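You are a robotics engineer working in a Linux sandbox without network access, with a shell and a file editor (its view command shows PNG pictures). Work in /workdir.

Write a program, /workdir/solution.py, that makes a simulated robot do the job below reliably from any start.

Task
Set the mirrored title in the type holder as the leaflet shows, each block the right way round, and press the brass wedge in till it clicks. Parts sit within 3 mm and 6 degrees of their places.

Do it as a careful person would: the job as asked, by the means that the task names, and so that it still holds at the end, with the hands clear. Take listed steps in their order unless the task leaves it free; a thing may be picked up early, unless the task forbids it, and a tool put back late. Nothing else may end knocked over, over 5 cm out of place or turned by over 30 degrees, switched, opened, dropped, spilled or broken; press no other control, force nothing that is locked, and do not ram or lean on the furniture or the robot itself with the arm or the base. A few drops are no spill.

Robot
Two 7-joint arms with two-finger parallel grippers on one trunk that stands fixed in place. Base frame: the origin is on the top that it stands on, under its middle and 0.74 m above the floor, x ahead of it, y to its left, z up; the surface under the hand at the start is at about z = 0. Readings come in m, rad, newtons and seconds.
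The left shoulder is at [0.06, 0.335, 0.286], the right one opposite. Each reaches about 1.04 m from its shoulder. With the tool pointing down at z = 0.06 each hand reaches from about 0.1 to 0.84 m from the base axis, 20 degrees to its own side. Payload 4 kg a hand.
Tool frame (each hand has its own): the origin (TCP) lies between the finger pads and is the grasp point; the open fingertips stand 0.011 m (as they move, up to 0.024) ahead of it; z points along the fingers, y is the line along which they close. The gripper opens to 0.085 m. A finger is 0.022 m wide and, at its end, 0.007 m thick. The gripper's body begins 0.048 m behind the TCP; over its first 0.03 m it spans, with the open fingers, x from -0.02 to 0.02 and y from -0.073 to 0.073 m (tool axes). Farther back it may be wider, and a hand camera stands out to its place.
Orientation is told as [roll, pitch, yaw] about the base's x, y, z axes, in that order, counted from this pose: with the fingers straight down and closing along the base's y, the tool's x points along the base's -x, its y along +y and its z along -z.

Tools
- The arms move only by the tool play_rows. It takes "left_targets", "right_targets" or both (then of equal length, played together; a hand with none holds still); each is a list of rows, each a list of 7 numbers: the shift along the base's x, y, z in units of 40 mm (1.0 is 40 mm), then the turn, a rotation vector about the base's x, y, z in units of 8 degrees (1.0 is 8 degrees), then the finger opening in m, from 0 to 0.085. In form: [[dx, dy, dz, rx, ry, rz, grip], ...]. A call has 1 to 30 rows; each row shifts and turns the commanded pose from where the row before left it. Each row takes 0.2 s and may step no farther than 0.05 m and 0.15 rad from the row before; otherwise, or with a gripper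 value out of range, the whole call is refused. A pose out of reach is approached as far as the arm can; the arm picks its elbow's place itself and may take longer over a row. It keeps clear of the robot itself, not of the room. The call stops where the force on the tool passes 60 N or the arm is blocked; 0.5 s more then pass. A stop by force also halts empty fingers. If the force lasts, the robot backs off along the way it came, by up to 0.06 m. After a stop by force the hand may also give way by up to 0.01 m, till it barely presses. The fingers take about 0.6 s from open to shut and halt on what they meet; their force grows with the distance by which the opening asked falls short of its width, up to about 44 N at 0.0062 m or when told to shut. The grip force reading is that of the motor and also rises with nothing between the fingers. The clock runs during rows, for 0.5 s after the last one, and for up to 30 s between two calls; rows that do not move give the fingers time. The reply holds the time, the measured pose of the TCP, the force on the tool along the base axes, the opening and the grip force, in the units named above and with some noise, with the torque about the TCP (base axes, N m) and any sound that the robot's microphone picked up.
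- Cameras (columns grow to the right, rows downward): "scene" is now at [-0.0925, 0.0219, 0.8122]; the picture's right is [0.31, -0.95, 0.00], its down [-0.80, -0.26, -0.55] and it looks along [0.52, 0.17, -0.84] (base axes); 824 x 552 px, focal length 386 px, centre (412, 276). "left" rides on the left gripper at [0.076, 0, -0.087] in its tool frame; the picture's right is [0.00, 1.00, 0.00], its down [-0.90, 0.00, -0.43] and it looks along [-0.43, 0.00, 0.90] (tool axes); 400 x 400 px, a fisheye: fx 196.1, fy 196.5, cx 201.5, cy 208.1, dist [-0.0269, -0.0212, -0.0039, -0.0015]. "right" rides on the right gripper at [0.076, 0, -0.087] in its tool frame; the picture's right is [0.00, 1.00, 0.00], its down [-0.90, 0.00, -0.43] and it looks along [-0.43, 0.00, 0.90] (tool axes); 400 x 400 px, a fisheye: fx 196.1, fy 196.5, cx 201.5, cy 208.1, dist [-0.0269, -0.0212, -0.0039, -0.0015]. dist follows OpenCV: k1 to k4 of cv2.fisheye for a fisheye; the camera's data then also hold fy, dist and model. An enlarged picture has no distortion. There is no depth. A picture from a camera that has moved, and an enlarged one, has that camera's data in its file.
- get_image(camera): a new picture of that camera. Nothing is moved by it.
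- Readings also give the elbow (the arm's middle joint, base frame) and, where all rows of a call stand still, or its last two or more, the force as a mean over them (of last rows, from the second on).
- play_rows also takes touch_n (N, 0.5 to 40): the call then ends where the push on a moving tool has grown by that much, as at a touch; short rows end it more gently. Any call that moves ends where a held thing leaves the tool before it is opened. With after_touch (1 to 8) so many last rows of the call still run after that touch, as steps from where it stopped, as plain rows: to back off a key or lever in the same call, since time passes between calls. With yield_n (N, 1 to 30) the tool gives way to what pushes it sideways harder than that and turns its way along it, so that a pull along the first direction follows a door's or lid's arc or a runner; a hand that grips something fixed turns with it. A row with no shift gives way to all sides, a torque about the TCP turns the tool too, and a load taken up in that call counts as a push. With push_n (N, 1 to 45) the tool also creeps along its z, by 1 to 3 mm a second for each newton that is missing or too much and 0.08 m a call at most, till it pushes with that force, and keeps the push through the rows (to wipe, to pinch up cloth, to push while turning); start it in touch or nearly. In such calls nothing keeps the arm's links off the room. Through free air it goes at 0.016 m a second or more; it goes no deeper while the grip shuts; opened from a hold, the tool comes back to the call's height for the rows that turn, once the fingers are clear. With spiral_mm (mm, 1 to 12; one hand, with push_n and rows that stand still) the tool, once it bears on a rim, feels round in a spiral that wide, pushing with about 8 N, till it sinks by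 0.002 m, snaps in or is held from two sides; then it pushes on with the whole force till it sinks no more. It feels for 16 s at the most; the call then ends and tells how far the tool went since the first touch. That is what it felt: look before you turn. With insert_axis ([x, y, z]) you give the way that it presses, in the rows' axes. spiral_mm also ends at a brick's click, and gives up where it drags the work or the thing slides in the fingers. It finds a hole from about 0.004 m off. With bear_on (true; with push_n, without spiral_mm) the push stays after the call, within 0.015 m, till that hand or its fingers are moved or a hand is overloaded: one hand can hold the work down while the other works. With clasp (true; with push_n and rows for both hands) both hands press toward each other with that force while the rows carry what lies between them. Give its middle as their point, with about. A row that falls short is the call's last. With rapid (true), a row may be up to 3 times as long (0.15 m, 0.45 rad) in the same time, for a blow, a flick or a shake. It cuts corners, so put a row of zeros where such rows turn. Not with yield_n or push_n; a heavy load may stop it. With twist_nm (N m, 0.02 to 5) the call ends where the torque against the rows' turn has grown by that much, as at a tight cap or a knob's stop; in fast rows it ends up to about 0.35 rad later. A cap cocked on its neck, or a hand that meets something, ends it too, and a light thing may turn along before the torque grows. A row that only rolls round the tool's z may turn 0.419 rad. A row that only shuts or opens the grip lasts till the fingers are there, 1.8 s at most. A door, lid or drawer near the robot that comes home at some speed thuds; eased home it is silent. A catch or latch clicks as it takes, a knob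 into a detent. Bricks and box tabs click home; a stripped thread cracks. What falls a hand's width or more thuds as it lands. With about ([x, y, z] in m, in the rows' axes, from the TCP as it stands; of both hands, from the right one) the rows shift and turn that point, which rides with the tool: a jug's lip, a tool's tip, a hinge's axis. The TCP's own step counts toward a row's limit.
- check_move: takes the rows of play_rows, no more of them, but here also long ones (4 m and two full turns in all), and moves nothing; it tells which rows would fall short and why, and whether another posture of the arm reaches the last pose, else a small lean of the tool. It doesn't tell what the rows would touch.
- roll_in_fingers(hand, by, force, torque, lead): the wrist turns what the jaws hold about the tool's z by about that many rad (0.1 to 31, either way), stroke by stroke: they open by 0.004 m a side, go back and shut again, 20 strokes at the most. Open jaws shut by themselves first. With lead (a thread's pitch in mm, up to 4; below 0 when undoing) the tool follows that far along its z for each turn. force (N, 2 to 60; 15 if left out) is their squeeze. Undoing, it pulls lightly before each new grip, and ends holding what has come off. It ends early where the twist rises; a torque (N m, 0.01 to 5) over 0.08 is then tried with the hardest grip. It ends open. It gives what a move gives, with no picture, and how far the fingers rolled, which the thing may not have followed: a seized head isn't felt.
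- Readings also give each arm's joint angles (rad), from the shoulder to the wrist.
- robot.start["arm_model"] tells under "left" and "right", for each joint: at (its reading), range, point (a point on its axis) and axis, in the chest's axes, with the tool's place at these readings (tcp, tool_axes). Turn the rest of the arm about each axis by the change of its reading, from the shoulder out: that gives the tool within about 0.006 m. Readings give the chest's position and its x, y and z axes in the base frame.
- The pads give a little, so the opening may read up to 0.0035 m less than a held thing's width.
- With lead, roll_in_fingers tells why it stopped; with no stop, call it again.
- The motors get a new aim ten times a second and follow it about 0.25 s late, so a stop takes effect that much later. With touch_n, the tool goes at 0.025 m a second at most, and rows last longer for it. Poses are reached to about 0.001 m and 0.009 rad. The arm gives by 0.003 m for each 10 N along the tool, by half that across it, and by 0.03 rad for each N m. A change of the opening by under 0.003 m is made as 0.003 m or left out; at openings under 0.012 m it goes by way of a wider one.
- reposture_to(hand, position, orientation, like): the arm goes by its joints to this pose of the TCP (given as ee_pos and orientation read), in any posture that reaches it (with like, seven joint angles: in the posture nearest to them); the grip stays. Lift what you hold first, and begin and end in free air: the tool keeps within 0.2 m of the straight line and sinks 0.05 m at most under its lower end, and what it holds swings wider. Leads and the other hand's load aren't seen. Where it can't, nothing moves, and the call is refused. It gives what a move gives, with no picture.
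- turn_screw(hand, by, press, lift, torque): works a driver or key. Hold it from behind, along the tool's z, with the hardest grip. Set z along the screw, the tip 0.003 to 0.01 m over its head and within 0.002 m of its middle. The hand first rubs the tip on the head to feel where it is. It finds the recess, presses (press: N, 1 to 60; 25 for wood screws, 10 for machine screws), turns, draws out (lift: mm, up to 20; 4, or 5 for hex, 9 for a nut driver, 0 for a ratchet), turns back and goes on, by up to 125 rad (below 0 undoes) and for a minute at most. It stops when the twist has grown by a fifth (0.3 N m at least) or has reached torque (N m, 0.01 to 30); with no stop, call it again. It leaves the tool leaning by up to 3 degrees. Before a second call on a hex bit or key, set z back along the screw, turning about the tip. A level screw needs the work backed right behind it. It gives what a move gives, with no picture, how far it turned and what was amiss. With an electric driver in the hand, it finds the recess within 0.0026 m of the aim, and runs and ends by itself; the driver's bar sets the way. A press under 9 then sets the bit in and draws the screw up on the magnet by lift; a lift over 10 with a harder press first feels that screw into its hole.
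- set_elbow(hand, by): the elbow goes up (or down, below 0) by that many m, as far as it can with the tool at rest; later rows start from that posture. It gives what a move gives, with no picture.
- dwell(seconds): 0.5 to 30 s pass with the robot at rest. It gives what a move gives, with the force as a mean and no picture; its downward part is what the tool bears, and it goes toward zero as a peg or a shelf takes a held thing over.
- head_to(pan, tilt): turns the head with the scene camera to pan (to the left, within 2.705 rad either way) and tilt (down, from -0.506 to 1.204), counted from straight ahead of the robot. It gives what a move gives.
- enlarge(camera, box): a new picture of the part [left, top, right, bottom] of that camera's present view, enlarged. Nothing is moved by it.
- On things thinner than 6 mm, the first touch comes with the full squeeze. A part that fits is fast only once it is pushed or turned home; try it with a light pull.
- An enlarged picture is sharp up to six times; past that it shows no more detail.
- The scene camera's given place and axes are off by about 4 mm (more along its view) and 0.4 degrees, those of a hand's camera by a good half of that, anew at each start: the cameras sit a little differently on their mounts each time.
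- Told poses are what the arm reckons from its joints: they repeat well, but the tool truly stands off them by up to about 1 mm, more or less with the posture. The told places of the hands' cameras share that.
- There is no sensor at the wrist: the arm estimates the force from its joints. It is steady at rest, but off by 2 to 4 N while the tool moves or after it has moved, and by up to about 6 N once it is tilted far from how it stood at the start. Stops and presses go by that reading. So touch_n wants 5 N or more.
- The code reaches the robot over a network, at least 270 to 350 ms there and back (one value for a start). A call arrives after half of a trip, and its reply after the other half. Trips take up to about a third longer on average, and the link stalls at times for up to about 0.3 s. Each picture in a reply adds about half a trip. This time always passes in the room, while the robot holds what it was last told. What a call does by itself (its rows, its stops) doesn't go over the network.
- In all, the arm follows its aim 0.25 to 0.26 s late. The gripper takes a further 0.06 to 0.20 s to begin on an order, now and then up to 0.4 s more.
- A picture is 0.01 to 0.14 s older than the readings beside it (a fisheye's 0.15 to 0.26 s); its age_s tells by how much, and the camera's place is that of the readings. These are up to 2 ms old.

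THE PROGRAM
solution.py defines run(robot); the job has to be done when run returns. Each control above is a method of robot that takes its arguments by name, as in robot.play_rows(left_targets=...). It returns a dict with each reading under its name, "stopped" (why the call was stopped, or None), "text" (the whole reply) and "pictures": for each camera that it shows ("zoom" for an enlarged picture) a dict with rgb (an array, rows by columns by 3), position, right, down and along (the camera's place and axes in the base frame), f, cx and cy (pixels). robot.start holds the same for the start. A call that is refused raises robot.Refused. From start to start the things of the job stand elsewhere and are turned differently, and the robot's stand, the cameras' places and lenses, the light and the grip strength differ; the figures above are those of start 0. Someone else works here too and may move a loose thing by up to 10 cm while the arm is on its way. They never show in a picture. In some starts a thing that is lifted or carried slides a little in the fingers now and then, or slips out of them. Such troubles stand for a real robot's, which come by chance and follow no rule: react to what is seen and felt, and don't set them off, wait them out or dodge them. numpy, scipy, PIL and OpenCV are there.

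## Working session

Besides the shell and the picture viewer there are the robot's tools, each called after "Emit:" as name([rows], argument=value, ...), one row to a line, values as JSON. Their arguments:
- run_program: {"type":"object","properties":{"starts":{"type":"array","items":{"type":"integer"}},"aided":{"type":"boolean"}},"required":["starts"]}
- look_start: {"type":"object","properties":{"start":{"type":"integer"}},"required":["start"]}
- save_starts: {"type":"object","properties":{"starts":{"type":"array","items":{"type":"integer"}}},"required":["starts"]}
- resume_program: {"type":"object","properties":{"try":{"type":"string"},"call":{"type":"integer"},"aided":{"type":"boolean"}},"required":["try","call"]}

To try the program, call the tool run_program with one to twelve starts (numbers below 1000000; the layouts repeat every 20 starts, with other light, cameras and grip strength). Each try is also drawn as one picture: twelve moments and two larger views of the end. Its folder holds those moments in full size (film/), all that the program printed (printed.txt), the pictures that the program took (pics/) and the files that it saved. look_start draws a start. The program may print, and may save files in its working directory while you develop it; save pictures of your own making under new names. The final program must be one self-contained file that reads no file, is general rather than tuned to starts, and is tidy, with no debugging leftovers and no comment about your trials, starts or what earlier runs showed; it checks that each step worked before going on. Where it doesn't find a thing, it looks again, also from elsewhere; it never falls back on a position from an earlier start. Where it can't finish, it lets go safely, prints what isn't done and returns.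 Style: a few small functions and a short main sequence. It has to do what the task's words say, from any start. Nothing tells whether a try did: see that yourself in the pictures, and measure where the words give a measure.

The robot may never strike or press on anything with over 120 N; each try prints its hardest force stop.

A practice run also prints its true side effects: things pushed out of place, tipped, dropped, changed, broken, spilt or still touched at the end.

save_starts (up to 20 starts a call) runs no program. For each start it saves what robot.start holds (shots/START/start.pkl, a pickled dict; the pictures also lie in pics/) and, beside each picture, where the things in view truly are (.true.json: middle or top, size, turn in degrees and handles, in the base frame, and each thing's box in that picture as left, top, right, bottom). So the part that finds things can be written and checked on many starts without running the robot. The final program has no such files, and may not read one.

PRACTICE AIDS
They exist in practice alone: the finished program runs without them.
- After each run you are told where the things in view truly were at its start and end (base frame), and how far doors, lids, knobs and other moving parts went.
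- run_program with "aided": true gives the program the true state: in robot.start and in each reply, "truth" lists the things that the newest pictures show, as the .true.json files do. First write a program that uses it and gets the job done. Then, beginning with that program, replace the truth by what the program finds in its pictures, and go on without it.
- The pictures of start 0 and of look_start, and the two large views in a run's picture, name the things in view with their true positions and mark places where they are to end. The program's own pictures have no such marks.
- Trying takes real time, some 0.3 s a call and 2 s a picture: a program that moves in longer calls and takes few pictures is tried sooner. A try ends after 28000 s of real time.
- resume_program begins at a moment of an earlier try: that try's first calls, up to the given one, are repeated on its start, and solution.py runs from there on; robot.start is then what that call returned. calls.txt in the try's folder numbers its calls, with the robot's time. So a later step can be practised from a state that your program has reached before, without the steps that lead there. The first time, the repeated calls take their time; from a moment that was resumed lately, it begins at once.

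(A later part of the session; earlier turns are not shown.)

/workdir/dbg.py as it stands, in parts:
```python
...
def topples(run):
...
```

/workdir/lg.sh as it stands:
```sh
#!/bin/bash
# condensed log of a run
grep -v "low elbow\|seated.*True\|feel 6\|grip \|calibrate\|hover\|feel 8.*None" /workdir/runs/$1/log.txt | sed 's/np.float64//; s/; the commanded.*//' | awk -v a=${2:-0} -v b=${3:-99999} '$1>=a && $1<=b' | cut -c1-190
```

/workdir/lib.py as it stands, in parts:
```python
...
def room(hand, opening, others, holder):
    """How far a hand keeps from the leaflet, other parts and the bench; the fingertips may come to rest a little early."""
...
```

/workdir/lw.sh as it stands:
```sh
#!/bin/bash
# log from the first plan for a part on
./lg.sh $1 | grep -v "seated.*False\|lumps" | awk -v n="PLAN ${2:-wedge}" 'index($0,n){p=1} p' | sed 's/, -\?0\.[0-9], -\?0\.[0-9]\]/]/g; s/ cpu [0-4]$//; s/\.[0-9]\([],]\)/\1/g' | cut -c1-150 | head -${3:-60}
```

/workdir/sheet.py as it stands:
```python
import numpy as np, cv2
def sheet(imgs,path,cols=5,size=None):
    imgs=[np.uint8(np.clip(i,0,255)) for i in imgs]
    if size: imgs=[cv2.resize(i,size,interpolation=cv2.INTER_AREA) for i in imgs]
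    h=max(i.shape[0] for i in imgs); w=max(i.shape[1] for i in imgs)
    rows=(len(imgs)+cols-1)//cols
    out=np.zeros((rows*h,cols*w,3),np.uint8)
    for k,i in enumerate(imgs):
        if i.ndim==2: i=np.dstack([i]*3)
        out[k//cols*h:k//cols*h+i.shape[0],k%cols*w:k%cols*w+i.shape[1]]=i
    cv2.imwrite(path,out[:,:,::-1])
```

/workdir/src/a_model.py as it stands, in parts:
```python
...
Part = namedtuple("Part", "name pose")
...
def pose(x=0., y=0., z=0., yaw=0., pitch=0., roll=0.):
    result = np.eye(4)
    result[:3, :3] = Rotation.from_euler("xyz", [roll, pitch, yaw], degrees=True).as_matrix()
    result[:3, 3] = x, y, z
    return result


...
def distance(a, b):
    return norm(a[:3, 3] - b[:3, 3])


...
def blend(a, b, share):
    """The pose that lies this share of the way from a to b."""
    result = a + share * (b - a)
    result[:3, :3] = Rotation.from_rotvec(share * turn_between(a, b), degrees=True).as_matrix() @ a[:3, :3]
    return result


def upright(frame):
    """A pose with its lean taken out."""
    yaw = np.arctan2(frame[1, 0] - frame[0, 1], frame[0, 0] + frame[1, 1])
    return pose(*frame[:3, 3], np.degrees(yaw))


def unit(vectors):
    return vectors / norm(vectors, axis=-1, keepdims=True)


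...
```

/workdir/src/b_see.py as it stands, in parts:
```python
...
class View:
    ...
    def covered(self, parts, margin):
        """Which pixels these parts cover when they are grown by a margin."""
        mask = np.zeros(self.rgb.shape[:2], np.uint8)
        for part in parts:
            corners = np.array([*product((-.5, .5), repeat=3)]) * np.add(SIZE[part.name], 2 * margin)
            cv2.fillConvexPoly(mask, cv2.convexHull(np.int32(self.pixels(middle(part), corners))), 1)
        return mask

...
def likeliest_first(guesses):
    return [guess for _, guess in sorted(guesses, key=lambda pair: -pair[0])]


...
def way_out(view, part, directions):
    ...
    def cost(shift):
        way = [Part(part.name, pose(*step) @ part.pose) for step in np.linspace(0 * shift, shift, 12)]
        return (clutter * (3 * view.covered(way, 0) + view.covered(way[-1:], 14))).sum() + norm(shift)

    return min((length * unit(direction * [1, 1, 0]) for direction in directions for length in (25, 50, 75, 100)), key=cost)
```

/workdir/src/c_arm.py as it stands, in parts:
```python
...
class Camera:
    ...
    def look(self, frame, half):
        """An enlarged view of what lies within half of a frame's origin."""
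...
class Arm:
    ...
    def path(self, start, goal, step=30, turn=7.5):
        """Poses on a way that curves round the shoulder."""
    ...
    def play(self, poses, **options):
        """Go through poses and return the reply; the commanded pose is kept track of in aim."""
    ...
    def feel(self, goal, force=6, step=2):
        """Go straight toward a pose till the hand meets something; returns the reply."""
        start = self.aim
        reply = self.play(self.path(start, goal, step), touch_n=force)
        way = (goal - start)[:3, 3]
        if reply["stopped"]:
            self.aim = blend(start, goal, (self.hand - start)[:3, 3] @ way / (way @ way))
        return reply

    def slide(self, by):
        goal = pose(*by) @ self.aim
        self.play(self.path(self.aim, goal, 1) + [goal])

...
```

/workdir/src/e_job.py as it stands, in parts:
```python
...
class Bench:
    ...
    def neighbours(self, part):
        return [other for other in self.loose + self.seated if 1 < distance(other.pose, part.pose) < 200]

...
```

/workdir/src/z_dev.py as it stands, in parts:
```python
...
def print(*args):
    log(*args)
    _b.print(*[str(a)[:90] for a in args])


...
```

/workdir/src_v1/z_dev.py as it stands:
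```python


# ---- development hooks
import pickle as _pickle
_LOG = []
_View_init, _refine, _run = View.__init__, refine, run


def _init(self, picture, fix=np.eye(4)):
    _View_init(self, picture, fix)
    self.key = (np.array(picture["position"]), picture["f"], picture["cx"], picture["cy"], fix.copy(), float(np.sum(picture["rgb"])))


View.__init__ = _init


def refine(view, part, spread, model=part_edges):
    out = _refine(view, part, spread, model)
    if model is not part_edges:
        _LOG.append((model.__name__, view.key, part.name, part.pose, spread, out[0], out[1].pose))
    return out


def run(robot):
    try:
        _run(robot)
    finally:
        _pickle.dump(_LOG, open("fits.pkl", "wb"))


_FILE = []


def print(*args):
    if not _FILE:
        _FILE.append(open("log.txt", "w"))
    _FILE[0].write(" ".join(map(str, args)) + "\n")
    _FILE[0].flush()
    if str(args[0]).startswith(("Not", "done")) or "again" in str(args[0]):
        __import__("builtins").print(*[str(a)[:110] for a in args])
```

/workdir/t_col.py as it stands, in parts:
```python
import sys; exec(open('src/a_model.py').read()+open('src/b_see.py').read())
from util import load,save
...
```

```bash
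cd /workdir; cat src/e_job.py src/z_dev.py
```

```text
# ---------------------------------------------------------------- the bench

class Bench:
    """The robot at its bench, with what it knows of the holder and the parts."""

    def __init__(self, robot):
        self.robot = robot
        self.arms = [Arm(robot, "right"), Arm(robot, "left")]
        self.head = self.holder = self.setter = None
        self.loose, self.seated = [], []
        self.tried = []            # the moves begun for the slot in hand

    def park(self, but=None):
        for arm in self.arms:
            if arm is not but:
                arm.park()

    def measure_holder(self, rough):
        """Learn from close views how the hands' cameras sit; the first hand to reach the holder measures it and sets."""
        for arm in self.arms:
            self.park(but=arm)
            with suppress(Trouble):
                holder = arm.camera.calibrate(arm.views_round(rough, 80), rough, (8, 8, .3, 2, .1, .1))
                if not self.setter:
                    self.setter, self.holder = arm, holder

    def find_holder(self):
        for pan in (.45, 0, .9, -.45):
            for arm in self.arms:
                arm.straighten()
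            self.robot.head_to(pan=pan, tilt=1.05)
            picture = self.robot.get_image(camera="scene")["pictures"]["scene"]
            self.head = Camera(self.robot, "scene", picture)
            for guess in spot_holders(View(picture)):
                self.park()
                view = self.head.look(guess, 110)
                rough = fit_holder(view, guess)
                if rough is not None:
                    self.measure_holder(upright(raised(rough, -rough[2, 3])))
                if self.setter:
                    self.head.calibrate([view], self.holder, [.05] * 6)
                    return
        raise Stuck("the holder was not found")

    def unfilled(self, wanted):
        return [slot for slot in wanted if all(distance(self.holder @ slot.pose, part.pose) > 1 for part in self.seated)]

    def before_leaflet(self, place):
        return (inv(self.holder) @ place)[1, 3] < LEAFLET_AT

    def may_be_loose(self, part):
        """Whether a find is neither a picture in the leaflet, nor sunk into the holder, nor a seated part."""
        return (self.before_leaflet(part.pose) and gaps(self.holder, (*PLATE[:2], 30), middle(part)[:3, 3]) > 0
                and all(apart(part, other) > 8 for other in self.seated))

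    def remember(self, parts):
        self.loose = parts + [part for part in self.loose if all(apart(part, new) > 12 for new in parts)]

    def forget(self, part):
        self.loose = [other for other in self.loose if apart(other, part) > 8]

    def see(self, view, place, half):
        """Remember and return the loose parts that a view shows on a square of the bench."""
        plane = pose(*place[:2, 3], 3, yaw_of(self.holder))
        expected = [part for part in self.loose if distance(part.pose, plane) < half]
        found = list(filter(self.may_be_loose, find_parts(view, plane, half, expected)))
        self.remember(found)
        return found

    def survey(self, place):
        """Views from round a place, by the hand that gets nearest."""
        for arm in sorted(self.arms, key=lambda arm: level_distance(arm.lookout(place), place) // 40):
            self.park(but=arm)
            with suppress(Trouble):
                views = arm.views_round(place, 115)
                for view in views:
                    self.see(view, place, 85)
                return views
        return []

    def inspect(self, views, name, place, may_step=True):
        """Search a survey of a place for a part that may rest on any face."""
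        others = [part for part in self.loose if part.name != name]
        lumps = spot_lumps(views, name, place, others + self.seated) if views else []
        for lump in filter(self.before_leaflet, lumps):
            if may_step and level_distance(lump, place) > 30:
                return self.inspect(self.survey(lump), name, lump, may_step=False)
            parts = fit_lump(views, name, lump)
            if parts:
                self.loose = others
                return self.remember(parts[:1])

    def search(self, name, hunch):
        """Look over the bench with the head, then with the hands from a likely place outward, pausing after each look."""
        yield
        self.park()
        for x, y in product((-220, -440, 0), (50, -190)):
            place = self.holder @ pose(x, y)
            self.see(self.head.look(raised(place, 15), 150), place, 135)
        yield
        places = [self.holder @ pose(x, y) for x, y in product(range(-440, 200, 110), range(-330, 150, 110))]
        for place in sorted(places, key=partial(distance, hunch)):
            self.inspect(self.survey(place), name, place)
            yield

    def find(self, name, hunch):
        for _ in self.search(name, hunch):
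            parts = [part for part in self.loose if part.name == name]
            if parts:
                return parts
        raise Stuck(f"no loose {name} was found")

    def neighbours(self, part):
        return [other for other in self.loose + self.seated if 1 < distance(other.pose, part.pose) < 200]

    def opening_for(self, arm, part, grip, margin=1.8):
        """The opening that leaves the most room to a part and to the things around it, or None if the grip is not possible."""
        hand = part.pose @ grip
        if hand[2, 2] < .6 or abs(hand[2, 1]) > .42 or not (arm.reaches(hand) and arm.reaches(above(hand))):
            return None
        width, others = span(part.name, grip), self.neighbours(part)
        best, extra = 0, 0
        for trial in 14, 11, 8, 5:
            if trial / 2 > best:
                best, extra = max((best, extra), (min(trial / 2, room(hand, width + trial, others, self.holder)), trial))
        return width + extra if best > margin else None

    def stops(self, name):
        """The ways in which a part could rest on free spots of the bench."""
        self.park()
        plane, radius = self.holder @ pose(-160, -30, 3), 56 if name == "wedge" else 36
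        spots = []
        for spot in blank_spots(self.head.look(plane, 200), plane, 180, radius):
            if gaps(self.holder, PLATE, spot[:3, 3]) > radius and all(distance(spot, other) > 45 for other in spots):
                spots.append(spot)
        return [resting(name, spot @ pose(yaw=yaw), face) for spot in spots[:12] for yaw in range(0, 360, 45) for face in FACES[:5]]

    def ways(self, parts, slot):
        """The first moves of the ways in which one of these parts can get into a slot, the shortest ways first."""
        goal, stops = self.holder @ slot.pose, None
        onward = [(self.setter, grip, goal) for grip in setting_grips(slot.name) if self.setter.reaches(goal @ grip)]
        for level in range(5):
            ready = [way for part in parts for way in ways_round(part) if level or part.pose[2, 3] < RAIL - 4]
            yield from sorted((Move("shift" if level else "set", arm, part, grip, target) for arm, grip, target in onward
                               for part in ready if self.opening_for(arm, part, grip)), key=awkwardness)
            stops = self.stops(slot.name) if stops is None else stops
            holds = {(arm, grip.tobytes()): grip for arm, grip, _ in onward}
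            counts = [sum(bool(self.opening_for(arm, stop, grip)) for (arm, _), grip in holds.items()) for stop in stops]
            useful = likeliest_first(pair for pair in zip(counts, stops) if pair[0])
            stops = [stop for count, stop in zip(counts, stops) if not count]
            onward = [(arm, grip, stop.pose) for arm in self.arms for grip in shifting_grips(slot.name)
                      for stop in islice((stop for stop in useful if self.opening_for(arm, stop, grip)), 0, 12, 3)]

    def shoves(self, part, kind):
        """The moves that slide a part clear with the shut fingers: a drag on its top, or a push on its far end."""
        self.park()
        view, centre = self.head.look(part.pose, 160), pose(*middle(part)[:3, 3])
        if kind == "drag":
            shift = way_out(view, part, [pose(yaw=yaw)[:3, 0] for yaw in range(0, 360, 15)])
            tip = raised(centre, height_on(part.name, part.pose) / 2)
        else:
            length, axis = max((size, i) for i, size in enumerate(SIZE[part.name]) if abs(part.pose[2, i]) < .75)
            shift = way_out(view, part, [part.pose[:3, axis], -part.pose[:3, axis]])
            tip, shift = pose(*-(length / 2 + 15) * unit(shift)) @ centre, shift + 6 * unit(shift)
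        hands = [tip @ pose(yaw=yaw) for yaw in range(0, 360, 30)]
        for hand in likeliest_first((room(hand, 0, self.neighbours(part), self.holder), hand) for hand in hands):
            yield from (Move(kind, arm, part, inv(part.pose) @ hand, pose(*shift) @ part.pose)
                        for arm in self.arms if arm.reaches(hand))

    def plan(self, parts, slot):
        """The next move toward bringing one of these parts into a slot; what has failed twice is not tried again."""
        before = [move for move in self.tried if any(apart(move.part, part) < 10 for part in parts)]
        kinds = sorted(("push", "drag") if slot.name == "wedge" else ("drag", "push"), key=[move.kind for move in before].count)
        for move in chain(self.ways(parts, slot) if len(before) % 5 < 3 else (), *(self.shoves(parts[0], kind) for kind in kinds)):
            take, put = move.part.pose @ move.grip, move.target @ move.grip
            if sum(near(take, tried.part.pose @ tried.grip, 8, 10) for tried in before) < 2:
                self.park(but=move.arm)
                if move.arm.can_pass(above(take), take, above(take), above(put), put):
                    self.tried.append(move)
                    return move
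        raise Stuck(f"{slot.name} cannot be gripped")


# ---------------------------------------------------------------- handling

def look_before_taking(bench, move):
    """Bring the hand over a part and return the part as its camera shows it."""
    arm, part = move.arm, move.part
    arm.opening = span(part.name, move.grip) + 14
    arm.move(above(part.pose @ move.grip))
    view = arm.camera.look(middle(part), 66)
    there = [seen for seen in bench.see(view, part.pose, 60) if apart(seen, part) < 12]
    score, faint = refine([view], part, (2, 2, 2, 3, .5, .5))
    for seen in chain(*map(ways_round, there or [faint] * int(score > .5))):
        if seen.name == part.name and near(seen.pose, part.pose, 12, 15):
            return seen
    bench.forget(part)
    raise Trouble(f"{part.name} is no longer where it was")


def take(bench, move):
    """Grip a part and lift it."""
    arm, part = move.arm, look_before_taking(bench, move)
    hand, width = part.pose @ move.grip, span(part.name, move.grip)
    opening = bench.opening_for(arm, part, move.grip, margin=1)
    if not opening:
        raise Trouble(f"there is no room for the fingers round {part.name}")
    bench.forget(part)
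    arm.opening = opening
    arm.move(raised(hand @ pose(z=9), 9))
    if arm.feel(hand, force=8, step=3)["stopped"]:
        arm.slide((0, 0, 1))
    if distance(arm.hand, hand) < 4.5:
        arm.set_opening(width - 7)
    if abs(arm.gap - width + 1) > 3:
        arm.set_opening(opening)
        raise Trouble(f"the fingers did not get hold of {part.name}")
    arm.taken_at = arm.aim
    arm.lift()
    if not arm.holds():
        raise Trouble(f"{part.name} is not in the fingers")


def shove(move):
    """Feel down with the shut fingers and move them along the bench: pressing for a drag, just clear for a push."""
    arm, hand = move.arm, move.part.pose @ move.grip
    arm.opening = 0
    arm.move(raised(hand, 45))
    arm.feel(raised(hand, -10 if move.kind == "drag" else -3))
    if (arm.hand - hand)[2, 3] > 6:
        raise Trouble(f"something is in the way at {move.part.name}")
    arm.slide((0, 0, -1.5 if move.kind == "drag" else 1.5))
    arm.feel(move.target @ inv(move.part.pose) @ arm.aim, force=15)


def measure_grip(arm, name, grip):
    """The grip as the hand's camera shows it."""
    held = arm.hand @ inv(grip)
    view = arm.camera.look(raised(held, 15), 55 if name == "wedge" else 30)
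    fits = [refine([view], Part(name, held @ pose(x, 0, z)), (3, .5, 3, .5, .7, .5), held_edges)
            for x, z in ((0, 0), (3, 0), (-3, 0), (0, 4), (0, -4))]
    score, part = max(fits, key=lambda fit: fit[0])
    seen = inv(part.pose) @ arm.hand
    if not arm.holds() or score < .5 or distance(seen, grip) > 6:
        raise Trouble(f"{name} has slid in the fingers")
    return seen


def insert(arm, holder, slot, grip):
    """Lower the held part into its slot, push a block up to its left neighbour and let go; False if it does not go in."""
    is_block = slot.name != "wedge"
    for x, y in ((0, 0), (1, 0), (-1, 0), (0, .9), (0, -.9)):
        lead = 3 + 2 * x if is_block else x
        target = holder @ pose(lead, y) @ slot.pose
        arm.move(above(target @ grip))
        grip = measure_grip(arm, slot.name, grip)
        arm.move(raised(target @ grip, 24))
        arm.feel(raised(target @ grip, -3))
        if (arm.hand - target @ grip)[2, 3] < (2.5 if is_block else 4):
            if is_block:
                arm.slide(holder[:3, 0] * -(lead + .7))
            arm.release()
            return True
        arm.lift()
    return False


def is_seated(views, part):
    """Whether most views show a part where it is meant to be."""
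    fits = [refine([view], part, (2, 2, 2, 3, 1, 1), face_edges) for view in views]
    return len(views) < 2 * sum(score > .5 and level_distance(seen.pose, part.pose) < 2.5 and near(seen.pose, part.pose, 4.5, 5)
                                for score, seen in fits)


def set_part(bench, slot):
    """Bring a part into its slot, by way of free spots where it cannot be gripped for that; False if the slot is blocked."""
    placed = Part(slot.name, bench.holder @ slot.pose)
    arm, hunch = None, bench.arms[1].home      # the left arm hides the bench there from the head
    bench.tried = []
    for _ in range(20):
        try:
            if arm:
                hunch = arm.let_go()
                views = bench.survey(hunch)
                if is_seated(views, placed):
                    break
                bench.inspect(views, slot.name, hunch)
            move = bench.plan(bench.find(slot.name, hunch), slot)
            arm = move.arm
            if move.kind in ("drag", "push"):
                shove(move)
            elif move.kind == "shift":
                take(bench, move)
                arm.put_down(move.target @ move.grip)
            else:
                take(bench, move)
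                if not insert(arm, bench.holder, slot, move.grip):
                    arm.let_go()
                    return False
                if is_seated([arm.camera.look(raised(placed.pose, BODY), 55)], placed):
                    break
        except (Trouble, bench.robot.Refused) as trouble:
            print(f"{trouble}; trying again")
    else:
        raise Stuck(f"{slot.name} could not be set")
    bench.forget(placed)
    bench.seated.append(placed)
    return True


def astray(bench):
    """The parts that were seated and that a look over the holder does not show in their slots."""
    views = bench.survey(bench.holder)
    return [part for part in bench.seated if not is_seated(views, part)]


def close_rows(bench):
    """Push the blocks of each row, which a knock may have spread, back toward the left wall."""
    arm = bench.setter
    bench.park(but=arm)
    for y, _ in TITLE:
        row = [part for part in bench.seated if abs((inv(bench.holder) @ part.pose)[1, 3] - y) < 1]
        for last in sorted(row, key=lambda part: (inv(bench.holder) @ part.pose)[0, 3])[-1:]:
            grips = [pose(WIDTHS[last.name] / 2 + 11, 0, 14, yaw) for yaw in (180, 0)]
            grip = max(grips, key=lambda grip: arm.reaches(last.pose @ grip))
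            with suppress(Trouble):
                shove(Move("push", arm, Part(last.name, last.pose @ pose(18)), grip, last.pose))
            arm.rise()


def fill(bench, wanted):
    """Set the parts of these slots in their order, till a look shows them all seated."""
    for _ in range(4):
        if all(set_part(bench, slot) for slot in bench.unfilled(wanted)) and not astray(bench):
            return
        close_rows(bench)
        for part in astray(bench):
            bench.seated = [other for other in bench.seated if other is not part]
            bench.inspect(bench.survey(part.pose), part.name, part.pose)
    raise Stuck("not all parts sit right")


def press_wedge(bench):
    """Press on the wedge's middle with the shut fingers till it clicks."""
    arm = bench.setter
    bench.park(but=arm)
    for force, yaw in product((30, 40), (90, -90)):
        hand = bench.holder @ pose(WEDGE_AT, 0, 37, yaw)
        if arm.reaches(hand) and arm.can_pass(above(hand), hand):
            arm.opening = 0
            arm.move(above(hand))
            arm.move(hand)
            reply = arm.feel(raised(hand, -24), force, step=1)
            arm.lift()
            if any(sound in reply["text"] for sound in ("snap", "click")):
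                return
    raise Stuck("the wedge did not click")


def run(robot):
    bench = Bench(robot)
    *blocks, wedge = slots()
    try:
        bench.find_holder()
        fill(bench, blocks)
        fill(bench, [*blocks, wedge])
        press_wedge(bench)
        if astray(bench):
            raise Stuck("not all parts sit right")
        print("done")
    except (Trouble, Stuck, robot.Refused) as trouble:
        print(f"Not finished: {trouble}")
    for arm in bench.arms:
        with suppress(Trouble, robot.Refused):
            if arm.taken_at is not None:
                arm.let_go()
            arm.park()


# ---- development hooks
import builtins as _b, pickle as _pickle, time as _time
CHAOS = {}
_LOG, _FILE, _STRAYS, _STATE = [], [], [], {"carry": 0}


def log(*args):
    if not _FILE:
        _FILE.append(open("log.txt", "w"))
    _FILE[0].write(f"{_STATE.get('t', 0):6.0f} " + " ".join(map(str, args)) + "\n")
    _FILE[0].flush()


def print(*args):
    log(*args)
    _b.print(*[str(a)[:90] for a in args])


def _six(f):
    return np.round(np.r_[f[:3, 3], Rotation.from_matrix(f[:3, :3]).as_euler("xyz", degrees=True)[::-1]], 1).tolist()


def _wrap(owner, name):
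    def deco(new):
        old = owner[name] if isinstance(owner, dict) else getattr(owner, name)
        f = lambda *a, **k: new(old, *a, **k)
        owner.__setitem__(name, f) if isinstance(owner, dict) else setattr(owner, name, f)
    return deco


@_wrap(View, "__init__")
def _(old, self, picture, fix=np.eye(4), gains=1):
    old(self, picture, fix, gains)
    self.key = (np.array(picture["position"]), picture["f"], picture["cx"], picture["cy"], fix.copy(), float(np.sum(picture["rgb"])))


@_wrap(Arm, "note")
def _(old, self, reply):
    old(self, reply)
    _STATE["t"] = reply["time_s"]
    out = self.elbow @ self.outward(self.hand)
    if out > 150:
        log("   elbow out", self.side, round(out), _six(self.hand))
    if "blocked" in str(reply["stopped"]):
        print("BLOCKED", reply["stopped"][28:])


@_wrap(globals(), "refine")
def _(old, views, part, spread, model=part_edges):
    out = old(views, part, spread, model)
    if model is not part_edges:
        _LOG.append((model.__name__, views[0].key, part.name, part.pose, spread, out[0], out[1].pose))
    _STATE["fit"] = out
    return out


@_wrap(globals(), "is_seated")
def _(old, views, part):
    ok = old(views, part)
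    log("   seated", part.name, ok, [(round(float(x[5]), 2), _six(inv(part.pose) @ x[6])[:4]) for x in _LOG[len(_LOG) - len(views):]])
    return ok


@_wrap(globals(), "measure_grip")
def _(old, arm, name, grip):
    try:
        return old(arm, name, grip)
    finally:
        best = max(_LOG[-5:], key=lambda x: x[5])
        log("   grip", name, round(best[5], 2), _six(inv(arm.hand @ inv(grip)) @ best[6]))


@_wrap(globals(), "calibrate")
def _(old, views, holder, spread):
    out = old(views, holder, spread)
    log("calibrate", _six(out[0]), _six(out[1]))
    return out


@_wrap(Arm, "play")
def _(old, self, poses, **options):
    reply = old(self, poses, **options)
    if not options and distance(self.hand, poses[-1]) > 5:
        log("   short", self.side, _six(self.hand), _six(poses[-1]), reply["text"][-200:].replace("\n", " "))
    return reply


@_wrap(Arm, "feel")
def _(old, self, goal, force=6, step=2):
    reply = old(self, goal, force, step)
    log("   feel", force, np.round((self.hand - goal)[:3, 3], 1).tolist(), str(reply["stopped"])[:30], "SNAP" * ("snap" in reply["text"]))
    return reply


@_wrap(Bench, "plan")
def _(old, self, parts, slot):
    t = _time.process_time()
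    move = old(self, parts, slot)
    _STATE["move"] = move
    log("PLAN", slot.name, move.arm.side, move.kind, span(slot.name, move.grip), _six(move.part.pose), "->", _six(move.target), "leans",
        round(lean_of(move.part.pose @ move.grip)), round(lean_of(move.target @ move.grip)), "cpu", round(_time.process_time() - t))
    return move


@_wrap(globals(), "look_before_taking")
def _(old, bench, move):
    part = old(bench, move)
    log("   hover", _six(inv(move.part.pose) @ part.pose))
    return part


@_wrap(globals(), "spot_lumps")
def _(old, views, name, place, known):
    out = old(views, name, place, known)
    log("   lumps", name, np.round(place[:2, 3]).tolist(), [np.round(l[:3, 3]).tolist() for l in out])
    truth = _STATE["robot"].get_image(camera="right").get("truth") if _STATE["aided"] else None
    _STRAYS.append(dict(name=name, place=place, views=[{**v.__dict__, "rgb": np.uint8(np.minimum(v.rgb + .5, 255))} for v in views], truth=truth, loose=[tuple(p) for p in known]))
    return out


@_wrap(globals(), "fit_lump")
def _(old, views, name, lump):
    out = old(views, name, lump)
    log("   stray", name, [(_six(p.pose), round(np.mean([support(v, partial(part_edges, name), p.pose) for v in views]), 2)) for p in out[:1]])
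    return out


@_wrap(Arm, "move")
def _(old, self, goal):
    name = _STATE["move"].part.name if "move" in _STATE else None
    plan = CHAOS.get(name)
    if plan and self.holds() and distance(self.aim, goal) > 60:
        tilt = plan.pop(0)
        if tilt is not None:
            rng = np.random.default_rng(int(abs(self.hand[0, 3]) * 1e4))
            poses = self.route([goal])
            k = int(len(poses) * rng.uniform(.1, .8))
            if tilt:
                drops = [raised(poses[k], 12) @ (pose(roll=t) if name == "wedge" else pose(pitch=t)) for t in (tilt, -tilt, tilt / 2, -tilt / 2, 0)]
                old(self, next(d for d in drops if self.reaches(d) and self.can_pass(d)))
                poses, k = [self.aim] * 4, 0
            opening = self.opening
            if k:
                self.play(poses[:k])
            self.opening = 60
            self.play(poses[k:k + 3] + [poses[min(k + 2, len(poses) - 1)]])
            old(self, raised(self.aim, 15))
            self.set_opening(opening)
            raise Trouble(f"CHAOS drop of {name}")
    return old(self, goal)


@_wrap(globals(), "set_part")
def _(old, bench, slot):
    if slot.name == "wedge" and CHAOS.pop("spread", None):
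        for part in bench.seated[3], bench.seated[2], bench.seated[8]:
            shove(Move("drag", bench.setter, part, pose(0, 0, 23, 180), part.pose @ pose(9)))
            bench.setter.rise()
    return old(bench, slot)


@_wrap(globals(), "close_rows")
def _(old, bench):
    log("CLOSE ROWS")
    return old(bench)


@_wrap(globals(), "run")
def _(old, robot):
    _STATE.update(robot=robot, aided="truth" in robot.start)
    try:
        old(robot)
    finally:
        _pickle.dump(_LOG, open("fits.pkl", "wb"))
        _pickle.dump(_STRAYS, open("topple.pkl", "wb"))
```

```bash
cd /workdir; ls runs | tail -12; ls runs/028_start30; ./lw.sh 028_start30 wedge 80
```

```text
023_start26
023_start32
023_start35
024_start23
024_start24
024_start30
024_start35
025_start12
026_start30
027_start30
028_start24
028_start30
calls.txt
film
film.png
fits.pkl
log.txt
pics
printed.txt
solution.py
topple.pkl
   624 PLAN wedge right set 11.4 [251, 49, 0, -42] -> [133, -93, 8, -45] leans 0 0
   684 CHAOS drop of wedge; trying again
   697    stray wedge [([234, 25, 8, 137, 0, -99], (0.74))]
   718 PLAN wedge right push 77.3 [234, 25, 8, 137, 0, -99] -> [211, 45, 8, 137, 0, -99] leans 0 0 cpu 6
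   742    feel 15 [-0] None 
   756    stray wedge [([233, 26, 8, 137, 0, -101], (0.87))]
   776 PLAN wedge right drag 77.6 [233, 26, 8, 137, 0, -101] -> [268, 61, 8, 137, 0, -101] leans 0 0 cpu 5
   802    feel 15 [0] None 
   816    elbow out right 152 [261, 53, 109, -2]
   838    stray wedge [([239, 33, 8, -41, -0, 101], (0.86))]
   857 PLAN wedge right shift 21.0 [239, 33, 8, 138, 0, -101] -> [286, 87, 45, 168, -90, 146] leans 46 45
   877 the fingers did not get hold of wedge; trying again
   893    stray wedge [([225, 17, 5, 138, 0, 85], (0.79))]
   916 PLAN wedge right push 77.4 [225, 17, 5, 138, 0, 85] -> [201, 37, 5, 138, 0, 85] leans 0 0
   934    feel 15 [-0] None 
   948    stray wedge [([239, 32, 8, 138, 0, -101], (0.85))]
   970 PLAN wedge right drag 77.9 [239, 32, 8, 138, 0, -101] -> [274, 68, 8, 138, 0, -101] leans 0 0
   991    feel 15 [0] None 
  1006    elbow out right 161 [268, 60, 109, -3]
  1028    stray wedge [([232, 24, 6, -41, -0, -87], (0.83))]
  1049 PLAN wedge right shift 21.0 [232, 24, 6, 138, 0, 87] -> [110, 95, 45, 168, -90, -123] leans 45 45
  1069 the fingers did not get hold of wedge; trying again
  1086    stray wedge [([245, 39, 8, -41, -0, 101], (0.72))]
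  1108 PLAN wedge right push 78.3 [245, 39, 8, -41, -0, 101] -> [222, 59, 8, -41, -0, 101] leans 0 0
  1125    feel 15 [-0] None 
  1139    stray wedge [([245, 39, 8, -41, 0, 101], (0.85))]
  1161 PLAN wedge right shift 21.0 [245, 39, 8, 138, -0, -101] -> [301, 143, 8, 44, -0, -90] leans 12 0 cpu 6
  1178    short right [238, 31, 9, -41, 0, 11] [239, 31, 3, -41, 0, 11] 1] stops so far: 1, the hardest at 60 N stopped in row 1 (right hand): the for
  1180 the fingers did not get hold of wedge; trying again
  1199    stray wedge [([248, 42, 7, 138, 0, -99], (0.81))]
  1222 PLAN wedge right drag 78.0 [248, 42, 7, 138, 0, -99] -> [283, 77, 7, 138, 0, -99] leans 0 0
  1243    feel 15 [0] None 
  1281    stray wedge [([237, 30, 5, 138, 0, 86], (0.86))]
  1297 PLAN wedge right push 77.3 [237, 30, 5, 138, 0, 86] -> [214, 51, 5, 138, 0, 86] leans 0 0
  1314    feel 15 [-0] None 
  1328    stray wedge [([237, 30, 6, 138, 0, 85], (0.81))]
  1349 PLAN wedge right shift 21.0 [237, 30, 6, 138, 0, 85] -> [307, 105, 45, 168, -90, -78] leans 45 45
  1370 the fingers did not get hold of wedge; trying again
  1386    stray wedge [([250, 45, 8, -41, -0, 101], (0.73))]
  1407 PLAN wedge right shift 21.0 [250, 45, 8, 138, 0, -101] -> [329, 129, 8, 44, -0, -90] leans 12 0 cpu 5
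  1422    feel 8 [0, 0, 3] stopped in row 6 (right hand): 
  1427 the fingers did not get hold of wedge; trying again
  1446    stray wedge [([253, 48, 8, 138, -0, -99], (0.81))]
  1466 PLAN wedge right push 78.1 [253, 48, 8, 138, -0, -99] -> [230, 69, 8, 138, -0, -99] leans 0 0
  1483    feel 15 [-0] None 
  1498    elbow out right 150 [265, 22, 109, -5]
  1498    stray wedge [([253, 49, 8, 138, 0, -102], (0.85))]
  1522 PLAN wedge right shift 21.0 [253, 49, 8, 138, 0, -102] -> [301, 101, 45, 168, -90, 146] leans 47 45
  1534    feel 8 [-1, 1, 5] stopped in row 6 (right hand): 
  1537 the fingers did not get hold of wedge; trying again
  1553    stray wedge [([252, 49, 8, -41, -0, 101], (0.75))]
  1574 PLAN wedge right shift 21.0 [252, 49, 8, 138, 0, -101] -> [308, 151, 8, 44, -0, -90] leans 11 0 cpu 5
  1590    feel 8 [0, 0, 4] stopped in row 7 (right hand): 
  1593 the fingers did not get hold of wedge; trying again
  1612    stray wedge [([239, 33, 5, 138, 0, 86], (0.69))]
  1631 PLAN wedge left shift 21.0 [239, 33, 5, -41, -0, -86] -> [301, 101, 45, 168, -90, 146] leans 45 45
  1660 the fingers did not get hold of wedge; trying again
  1688    elbow out right 151 [259, 27, 108, -4]
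  1688    stray wedge [([251, 47, 7, 138, 0, -98], (0.84))]
  1708 PLAN wedge right drag 77.8 [251, 47, 7, 138, 0, -98] -> [286, 82, 7, 138, 0, -98] leans 0 0
  1729    feel 15 [0] None 
  1766    stray wedge [([256, 53, 7, 138, 0, -97], (0.81))]
  1785 PLAN wedge right drag 77.7 [256, 53, 7, 138, 0, -97] -> [235, 40, 7, 138, 0, -97] leans 0 0
  1802    feel 15 [1, 1, 1] None 
  1819    stray wedge [([236, 42, 7, -39, -0, 98], (0.91))]
  1840 PLAN wedge right shift 21.0 [236, 42, 7, 140, 0, -98] -> [308, 108, 45, 168, -90, 146] leans 46 45
  1878 Not finished: wedge could not be set
```

View /workdir/start0/pics/000_scene.png

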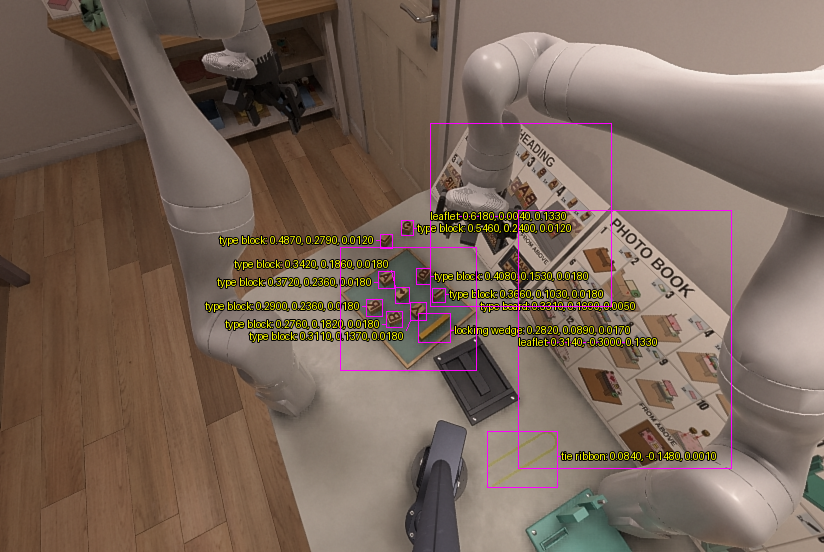

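```bash
cd /workdir; cat t16.py; python t16.py 028_start30:0 028_start30:1 028_start30:8 024_start24:1
```

```text
import sys
from dbg import *
ims=[]
for r in sys.argv[1:]:
    r,*ix=r.split(':')
    T=[t for t in topples(r) if t['name']=='wedge']
    for i in map(int,ix):
        t=T[i]; print(r,i,[(x['centre'],x['size'],x['yaw'],x['tilt']) for x in t['truth'] if 'wedge' in x['name']])
        ims+=[v.rgb*1.2 for v in t['views']]
sheet(ims,'v/a.png',3)
028_start30 0 [([0.227, 0.017, 0.006], [0.012, 0.084, 0.021], -132.0, 90)]
028_start30 1 [([0.225, 0.018, 0.006], [0.012, 0.084, 0.021], -132.0, 90)]
028_start30 8 [([0.238, 0.031, 0.006], [0.012, 0.084, 0.021], -132.0, 90)]
024_start24 1 [([0.297, 0.037, 0.006], [0.012, 0.084, 0.021], -135.0, 90)]
```

View /workdir/v/a.png

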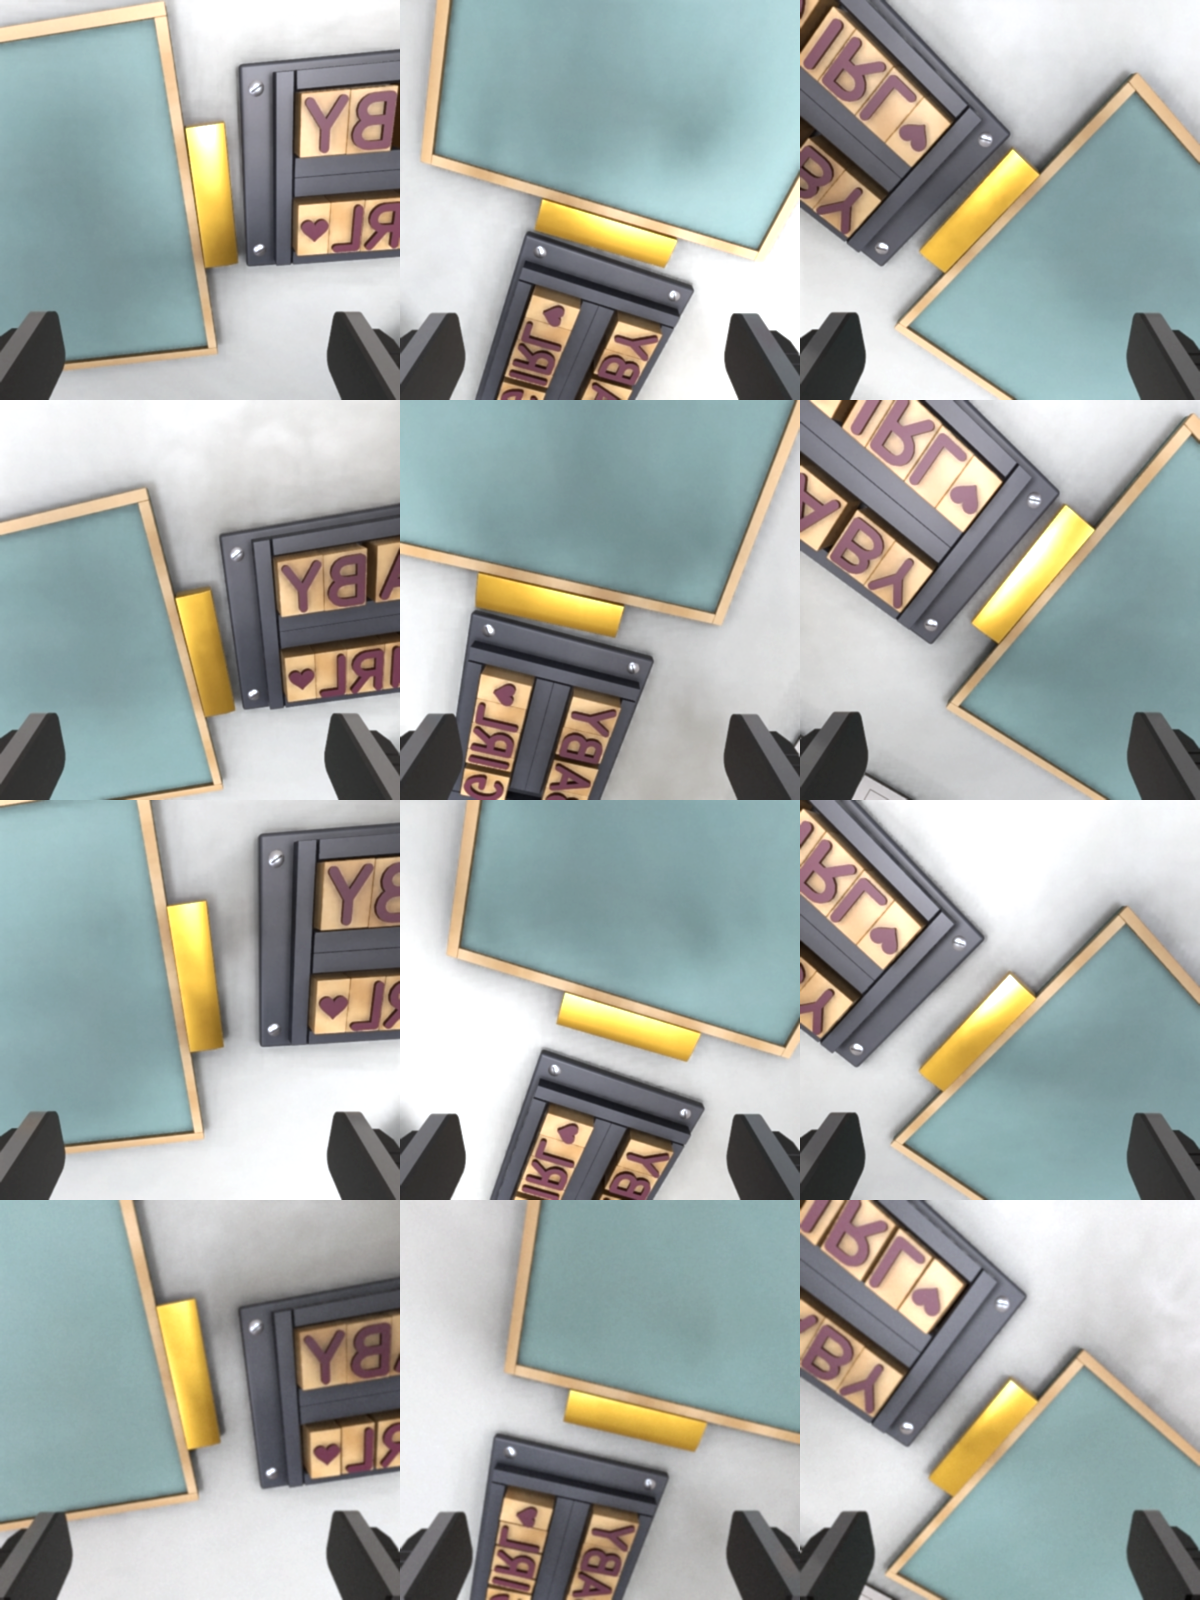

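```bash
cd /workdir; awk '$1>=697 && $1<=1000' runs/028_start30/log.txt | cut -c1-220; grep -n "" runs/028_start30/calls.txt | awk -F: '{print}' | sed -n '1,5p'; python - <<'E'
from dbg import *
T=[t for t in topples('028_start30') if t['name']=='wedge']
for t in T: print([(x['name'][:8],x['centre'],x['yaw']) for x in t['truth'] if 'wedge' in x['name'] or 'board' in x['name']])
E
```

```text
   697    seated wedge False [(0.0, [-0.0, -0.0, 0.0, -0.0]), (0.0, [-0.0, -0.0, 0.0, -0.0]), (0.0, [-0.0, -0.0, 0.0, -0.0])]
   697    lumps wedge [228.0, 30.0] [[222.0, 22.0, 15.0]]
   697    stray wedge [([234.6, 25.0, 8.0, 137.6, 0.3, -99.9], np.float64(0.74))]
   718 PLAN wedge right push 77.3 [234.6, 25.0, 8.0, 137.6, 0.3, -99.9] -> [211.7, 45.9, 8.0, 137.6, 0.3, -99.9] leans 0 0 cpu 6
   736    feel 6 [-0.7, 0.1, 6.4] stopped in row 3 (right hand): 
   742    feel 15 [-0.5, 0.4, 0.3] None 
   756    seated wedge False [(0.0, [-0.0, -0.0, 0.0, -0.0]), (0.13, [-0.1, 1.1, -1.1, -0.8]), (0.0, [-0.0, -0.0, 0.0, -0.0])]
   756    lumps wedge [246.0, -1.0] [[230.0, 18.0, 15.0]]
   756    stray wedge [([233.0, 26.3, 8.1, 137.7, 0.6, -101.6], np.float64(0.87))]
   776 PLAN wedge right drag 77.6 [233.0, 26.3, 8.1, 137.7, 0.6, -101.6] -> [268.4, 61.7, 8.1, 137.7, 0.6, -101.6] leans 0 0 cpu 5
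   794    feel 6 [-0.7, -0.5, 7.3] stopped in row 6 (right hand): 
   802    feel 15 [0.2, -0.2, -0.1] None 
   816    elbow out right 152 [261.6, 53.4, 109.9, -2.8, 0.0, 0.1]
   816    seated wedge False [(0.0, [-0.0, -0.0, 0.0, -0.0]), (0.0, [-0.0, -0.0, 0.0, -0.0]), (0.0, [-0.0, -0.0, 0.0, -0.0])]
   816    lumps wedge [261.0, 54.0] [[253.0, 9.0, 15.0]]
   838    lumps wedge [253.0, 9.0] [[235.0, 25.0, 15.0]]
   838    stray wedge [([239.9, 33.7, 8.3, -41.9, -0.4, 101.2], np.float64(0.86))]
   857 PLAN wedge right shift 21.0 [239.9, 33.7, 8.3, 138.1, 0.4, -101.2] -> [286.9, 87.4, 45.0, 168.6, -90.0, 146.3] leans 46 45 cpu 2
   864    hover [0.2, 0.2, -0.3, -0.0, 0.0, -0.0]
   869    feel 8 [0.1, 1.0, 1.9] None 
   877 the fingers did not get hold of wedge; trying again
   893    seated wedge False [(0.0, [-0.0, -0.0, 0.0, -0.0]), (0.0, [-0.0, -0.0, 0.0, -0.0]), (0.0, [-0.0, -0.0, 0.0, -0.0])]
   893    lumps wedge [218.0, 39.0] [[235.0, 23.0, 14.0]]
   893    stray wedge [([225.1, 17.2, 5.6, 138.4, 0.7, 85.1], np.float64(0.79))]
   916 PLAN wedge right push 77.4 [225.1, 17.2, 5.6, 138.4, 0.7, 85.1] -> [201.9, 37.7, 5.6, 138.4, 0.7, 85.1] leans 0 0 cpu 0
   928    feel 6 [-0.0, 0.4, 6.3] stopped in row 3 (right hand): 
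   934    feel 15 [-0.3, 0.6, 0.1] None 
   948    seated wedge False [(0.0, [-0.0, -0.0, 0.0, -0.0]), (0.0, [-0.0, -0.0, 0.0, -0.0]), (0.0, [-0.0, -0.0, 0.0, -0.0])]
   948    lumps wedge [251.0, 8.0] [[237.0, 23.0, 15.0]]
   948    stray wedge [([239.3, 32.7, 8.0, 138.3, 0.2, -101.5], np.float64(0.85))]
   970 PLAN wedge right drag 77.9 [239.3, 32.7, 8.0, 138.3, 0.2, -101.5] -> [274.6, 68.1, 8.0, 138.3, 0.2, -101.5] leans 0 0 cpu 0
   983    feel 6 [-0.0, 0.5, 7.6] stopped in row 6 (right hand): 
   991    feel 15 [0.7, -0.2, -0.2] None 
1:1 7.5 s reposture_to
2:2 15.8 s reposture_to
3:3 17.2 s head_to
4:4 17.6 s get_image
5:5 18.6 s enlarge
[('locking ', [0.227, 0.017, 0.006], -132.0), ('type boa', [0.314, 0.122, 0.005], -132.0)]
[('locking ', [0.225, 0.018, 0.006], -132.0), ('type boa', [0.314, 0.122, 0.005], -132.0)]
[('locking ', [0.232, 0.026, 0.006], -132.0), ('type boa', [0.32, 0.13, 0.005], -132.0)]
[('locking ', [0.232, 0.026, 0.006], -132.0), ('type boa', [0.32, 0.13, 0.005], -132.0)]
[('locking ', [0.232, 0.025, 0.006], -134.0), ('type boa', [0.319, 0.128, 0.005], -132.0)]
[('locking ', [0.232, 0.025, 0.006], -132.0), ('type boa', [0.319, 0.128, 0.005], -132.0)]
[('locking ', [0.239, 0.032, 0.006], -132.0), ('type boa', [0.327, 0.137, 0.005], -132.0)]
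[('locking ', [0.239, 0.032, 0.006], -132.0), ('type boa', [0.327, 0.137, 0.005], -132.0)]
[('locking ', [0.238, 0.031, 0.006], -132.0), ('type boa', [0.325, 0.135, 0.005], -131.0)]
[('locking ', [0.238, 0.031, 0.006], -131.0), ('type boa', [0.325, 0.135, 0.005], -131.0)]
[('locking ', [0.24, 0.035, 0.006], -132.0), ('type boa', [0.328, 0.138, 0.005], -132.0)]
[('locking ', [0.244, 0.038, 0.006], -132.0), ('type boa', [0.331, 0.142, 0.005], -131.0)]
[('locking ', [0.244, 0.038, 0.006], -132.0), ('type boa', [0.331, 0.142, 0.005], -131.0)]
[('locking ', [0.244, 0.038, 0.006], -131.0), ('type boa', [0.331, 0.142, 0.005], -131.0)]
[('locking ', [0.243, 0.037, 0.006], -131.0), ('type boa', [0.33, 0.141, 0.005], -131.0)]
[('locking ', [0.246, 0.041, 0.006], -131.0), ('type boa', [0.333, 0.145, 0.005], -131.0)]
[('locking ', [0.246, 0.041, 0.006], -131.0), ('type boa', [0.333, 0.145, 0.005], -131.0)]
[('locking ', [0.246, 0.041, 0.006], -131.0), ('type boa', [0.333, 0.145, 0.005], -131.0)]
[('locking ', [0.246, 0.041, 0.006], -131.0), ('type boa', [0.333, 0.145, 0.005], -131.0)]
[('locking ', [0.244, 0.039, 0.006], -132.0), ('type boa', [0.332, 0.143, 0.005], -131.0)]
[('locking ', [0.249, 0.045, 0.006], -131.0), ('type boa', [0.338, 0.15, 0.005], -131.0)]
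[('locking ', [0.249, 0.045, 0.006], -131.0), ('type boa', [0.338, 0.15, 0.005], -131.0)]
[('locking ', [0.229, 0.034, 0.006], -129.0), ('type boa', [0.338, 0.15, 0.005], -131.0)]
```

```bash
cd /workdir; python - <<'E'
import re
def sub(path, old, new):
    s=open(path).read(); assert s.count(old)==1,(path,old,s.count(old)); open(path,'w').write(s.replace(old,new))
sub('src/b_see.py','''        way = [Part(part.name, pose(*step) @ part.pose) for step in np.linspace(0 * shift, shift, 12)]
        return (clutter * (3 * view.covered(way, 0) + view.covered(way[-1:], 14))).sum() + norm(shift)

    return min((length * unit(direction * [1, 1, 0]) for direction in directions for length in (25, 50, 75, 100)), key=cost)''',
'''        way = [Part(part.name, pose(*step) @ part.pose) for step in np.linspace(0 * shift, shift, 16)]
        return (clutter * (12 * view.covered(way, -3) + view.covered(way[-1:], 14))).sum() + 2 * norm(shift)

    return min((length * unit(way * [1, 1, 0]) for way in directions for length in range(25, 151, 25)), key=cost)''')
sub('src/a_model.py','''def upright(frame):''','''def line(a, b, step):
    """Poses on the straight way from a to b."""
    return [blend(a, b, share) for share in np.linspace(0, 1, int(np.ceil(distance(a, b) / step - .01)) + 1)[1:]]


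def upright(frame):''')
sub('src/c_arm.py','self.play(self.path(start, goal, step), touch_n=force)','self.play(line(start, goal, step), touch_n=force)')
sub('src/c_arm.py','self.play(self.path(self.aim, goal, 1) + [goal])','self.play(line(self.aim, goal, 1) + [goal])')
sub('src/e_job.py','self.head.look(part.pose, 160)','self.head.look(part.pose, 200)')
sub('src/e_job.py','''        hands = [tip @ pose(yaw=yaw) for yaw in range(0, 360, 30)]
        for hand in likeliest_first((room(hand, 0, self.neighbours(part), self.holder), hand) for hand in hands):''',
'''        heading = np.degrees(np.arctan2(shift[1], shift[0]))       # edge on, the fingers take the least room
        hands = [tip @ pose(yaw=heading + yaw) for yaw in (0, 180, 30, -30, 150, -150, 60, -60, 120, -120, 90, -90)]
        for hand in likeliest_first((min(1, room(hand, 0, self.neighbours(part), self.holder)), hand) for hand in hands):''')
E
grep -n "\bline\b\|lines" src/*.py | head -20; ls runs/028_start30/pics | grep scene | tail -20
```

```text
src/a_model.py:28:# The middle lines of the raised, mirrored letters.
src/a_model.py:112:def line(a, b, step):
src/b_see.py:61:    cv2.polylines(canvas, [np.int32(np.round(200 + 10 * np.array(line))) for line in STROKES[name]], False, 0)
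src/b_see.py:83:    lines = [(ring[i] - width / 2 * x, width * x, normals[i - 1], normals[i]) for i in range(len(ring))]
src/b_see.py:84:    lines += [(ring[i] + width / 2 * end, runs[i], end, normals[i]) for i in range(len(ring)) for end in (-x, x)]
src/b_see.py:85:    return np.stack([(start + share * run, unit(run), *faces) for start, run, *faces in lines
src/b_see.py:168:    lines = at[:, None] + steps[:, None] * across[:, None]
src/b_see.py:169:    profile = np.mean([view.colours(lines + shift * along[:, None]) for shift in (-2, -1, 0, 1, 2)], axis=0)
src/b_see.py:288:    points = np.array([(*point, BODY + 2) for line in STROKES.get(part.name, ()) for point in line])
src/c_arm.py:159:        reply = self.play(line(start, goal, step), touch_n=force)
src/c_arm.py:167:        self.play(line(self.aim, goal, 1) + [goal])
000_scene.json
000_scene.png
006_scene.json
006_scene.png
```

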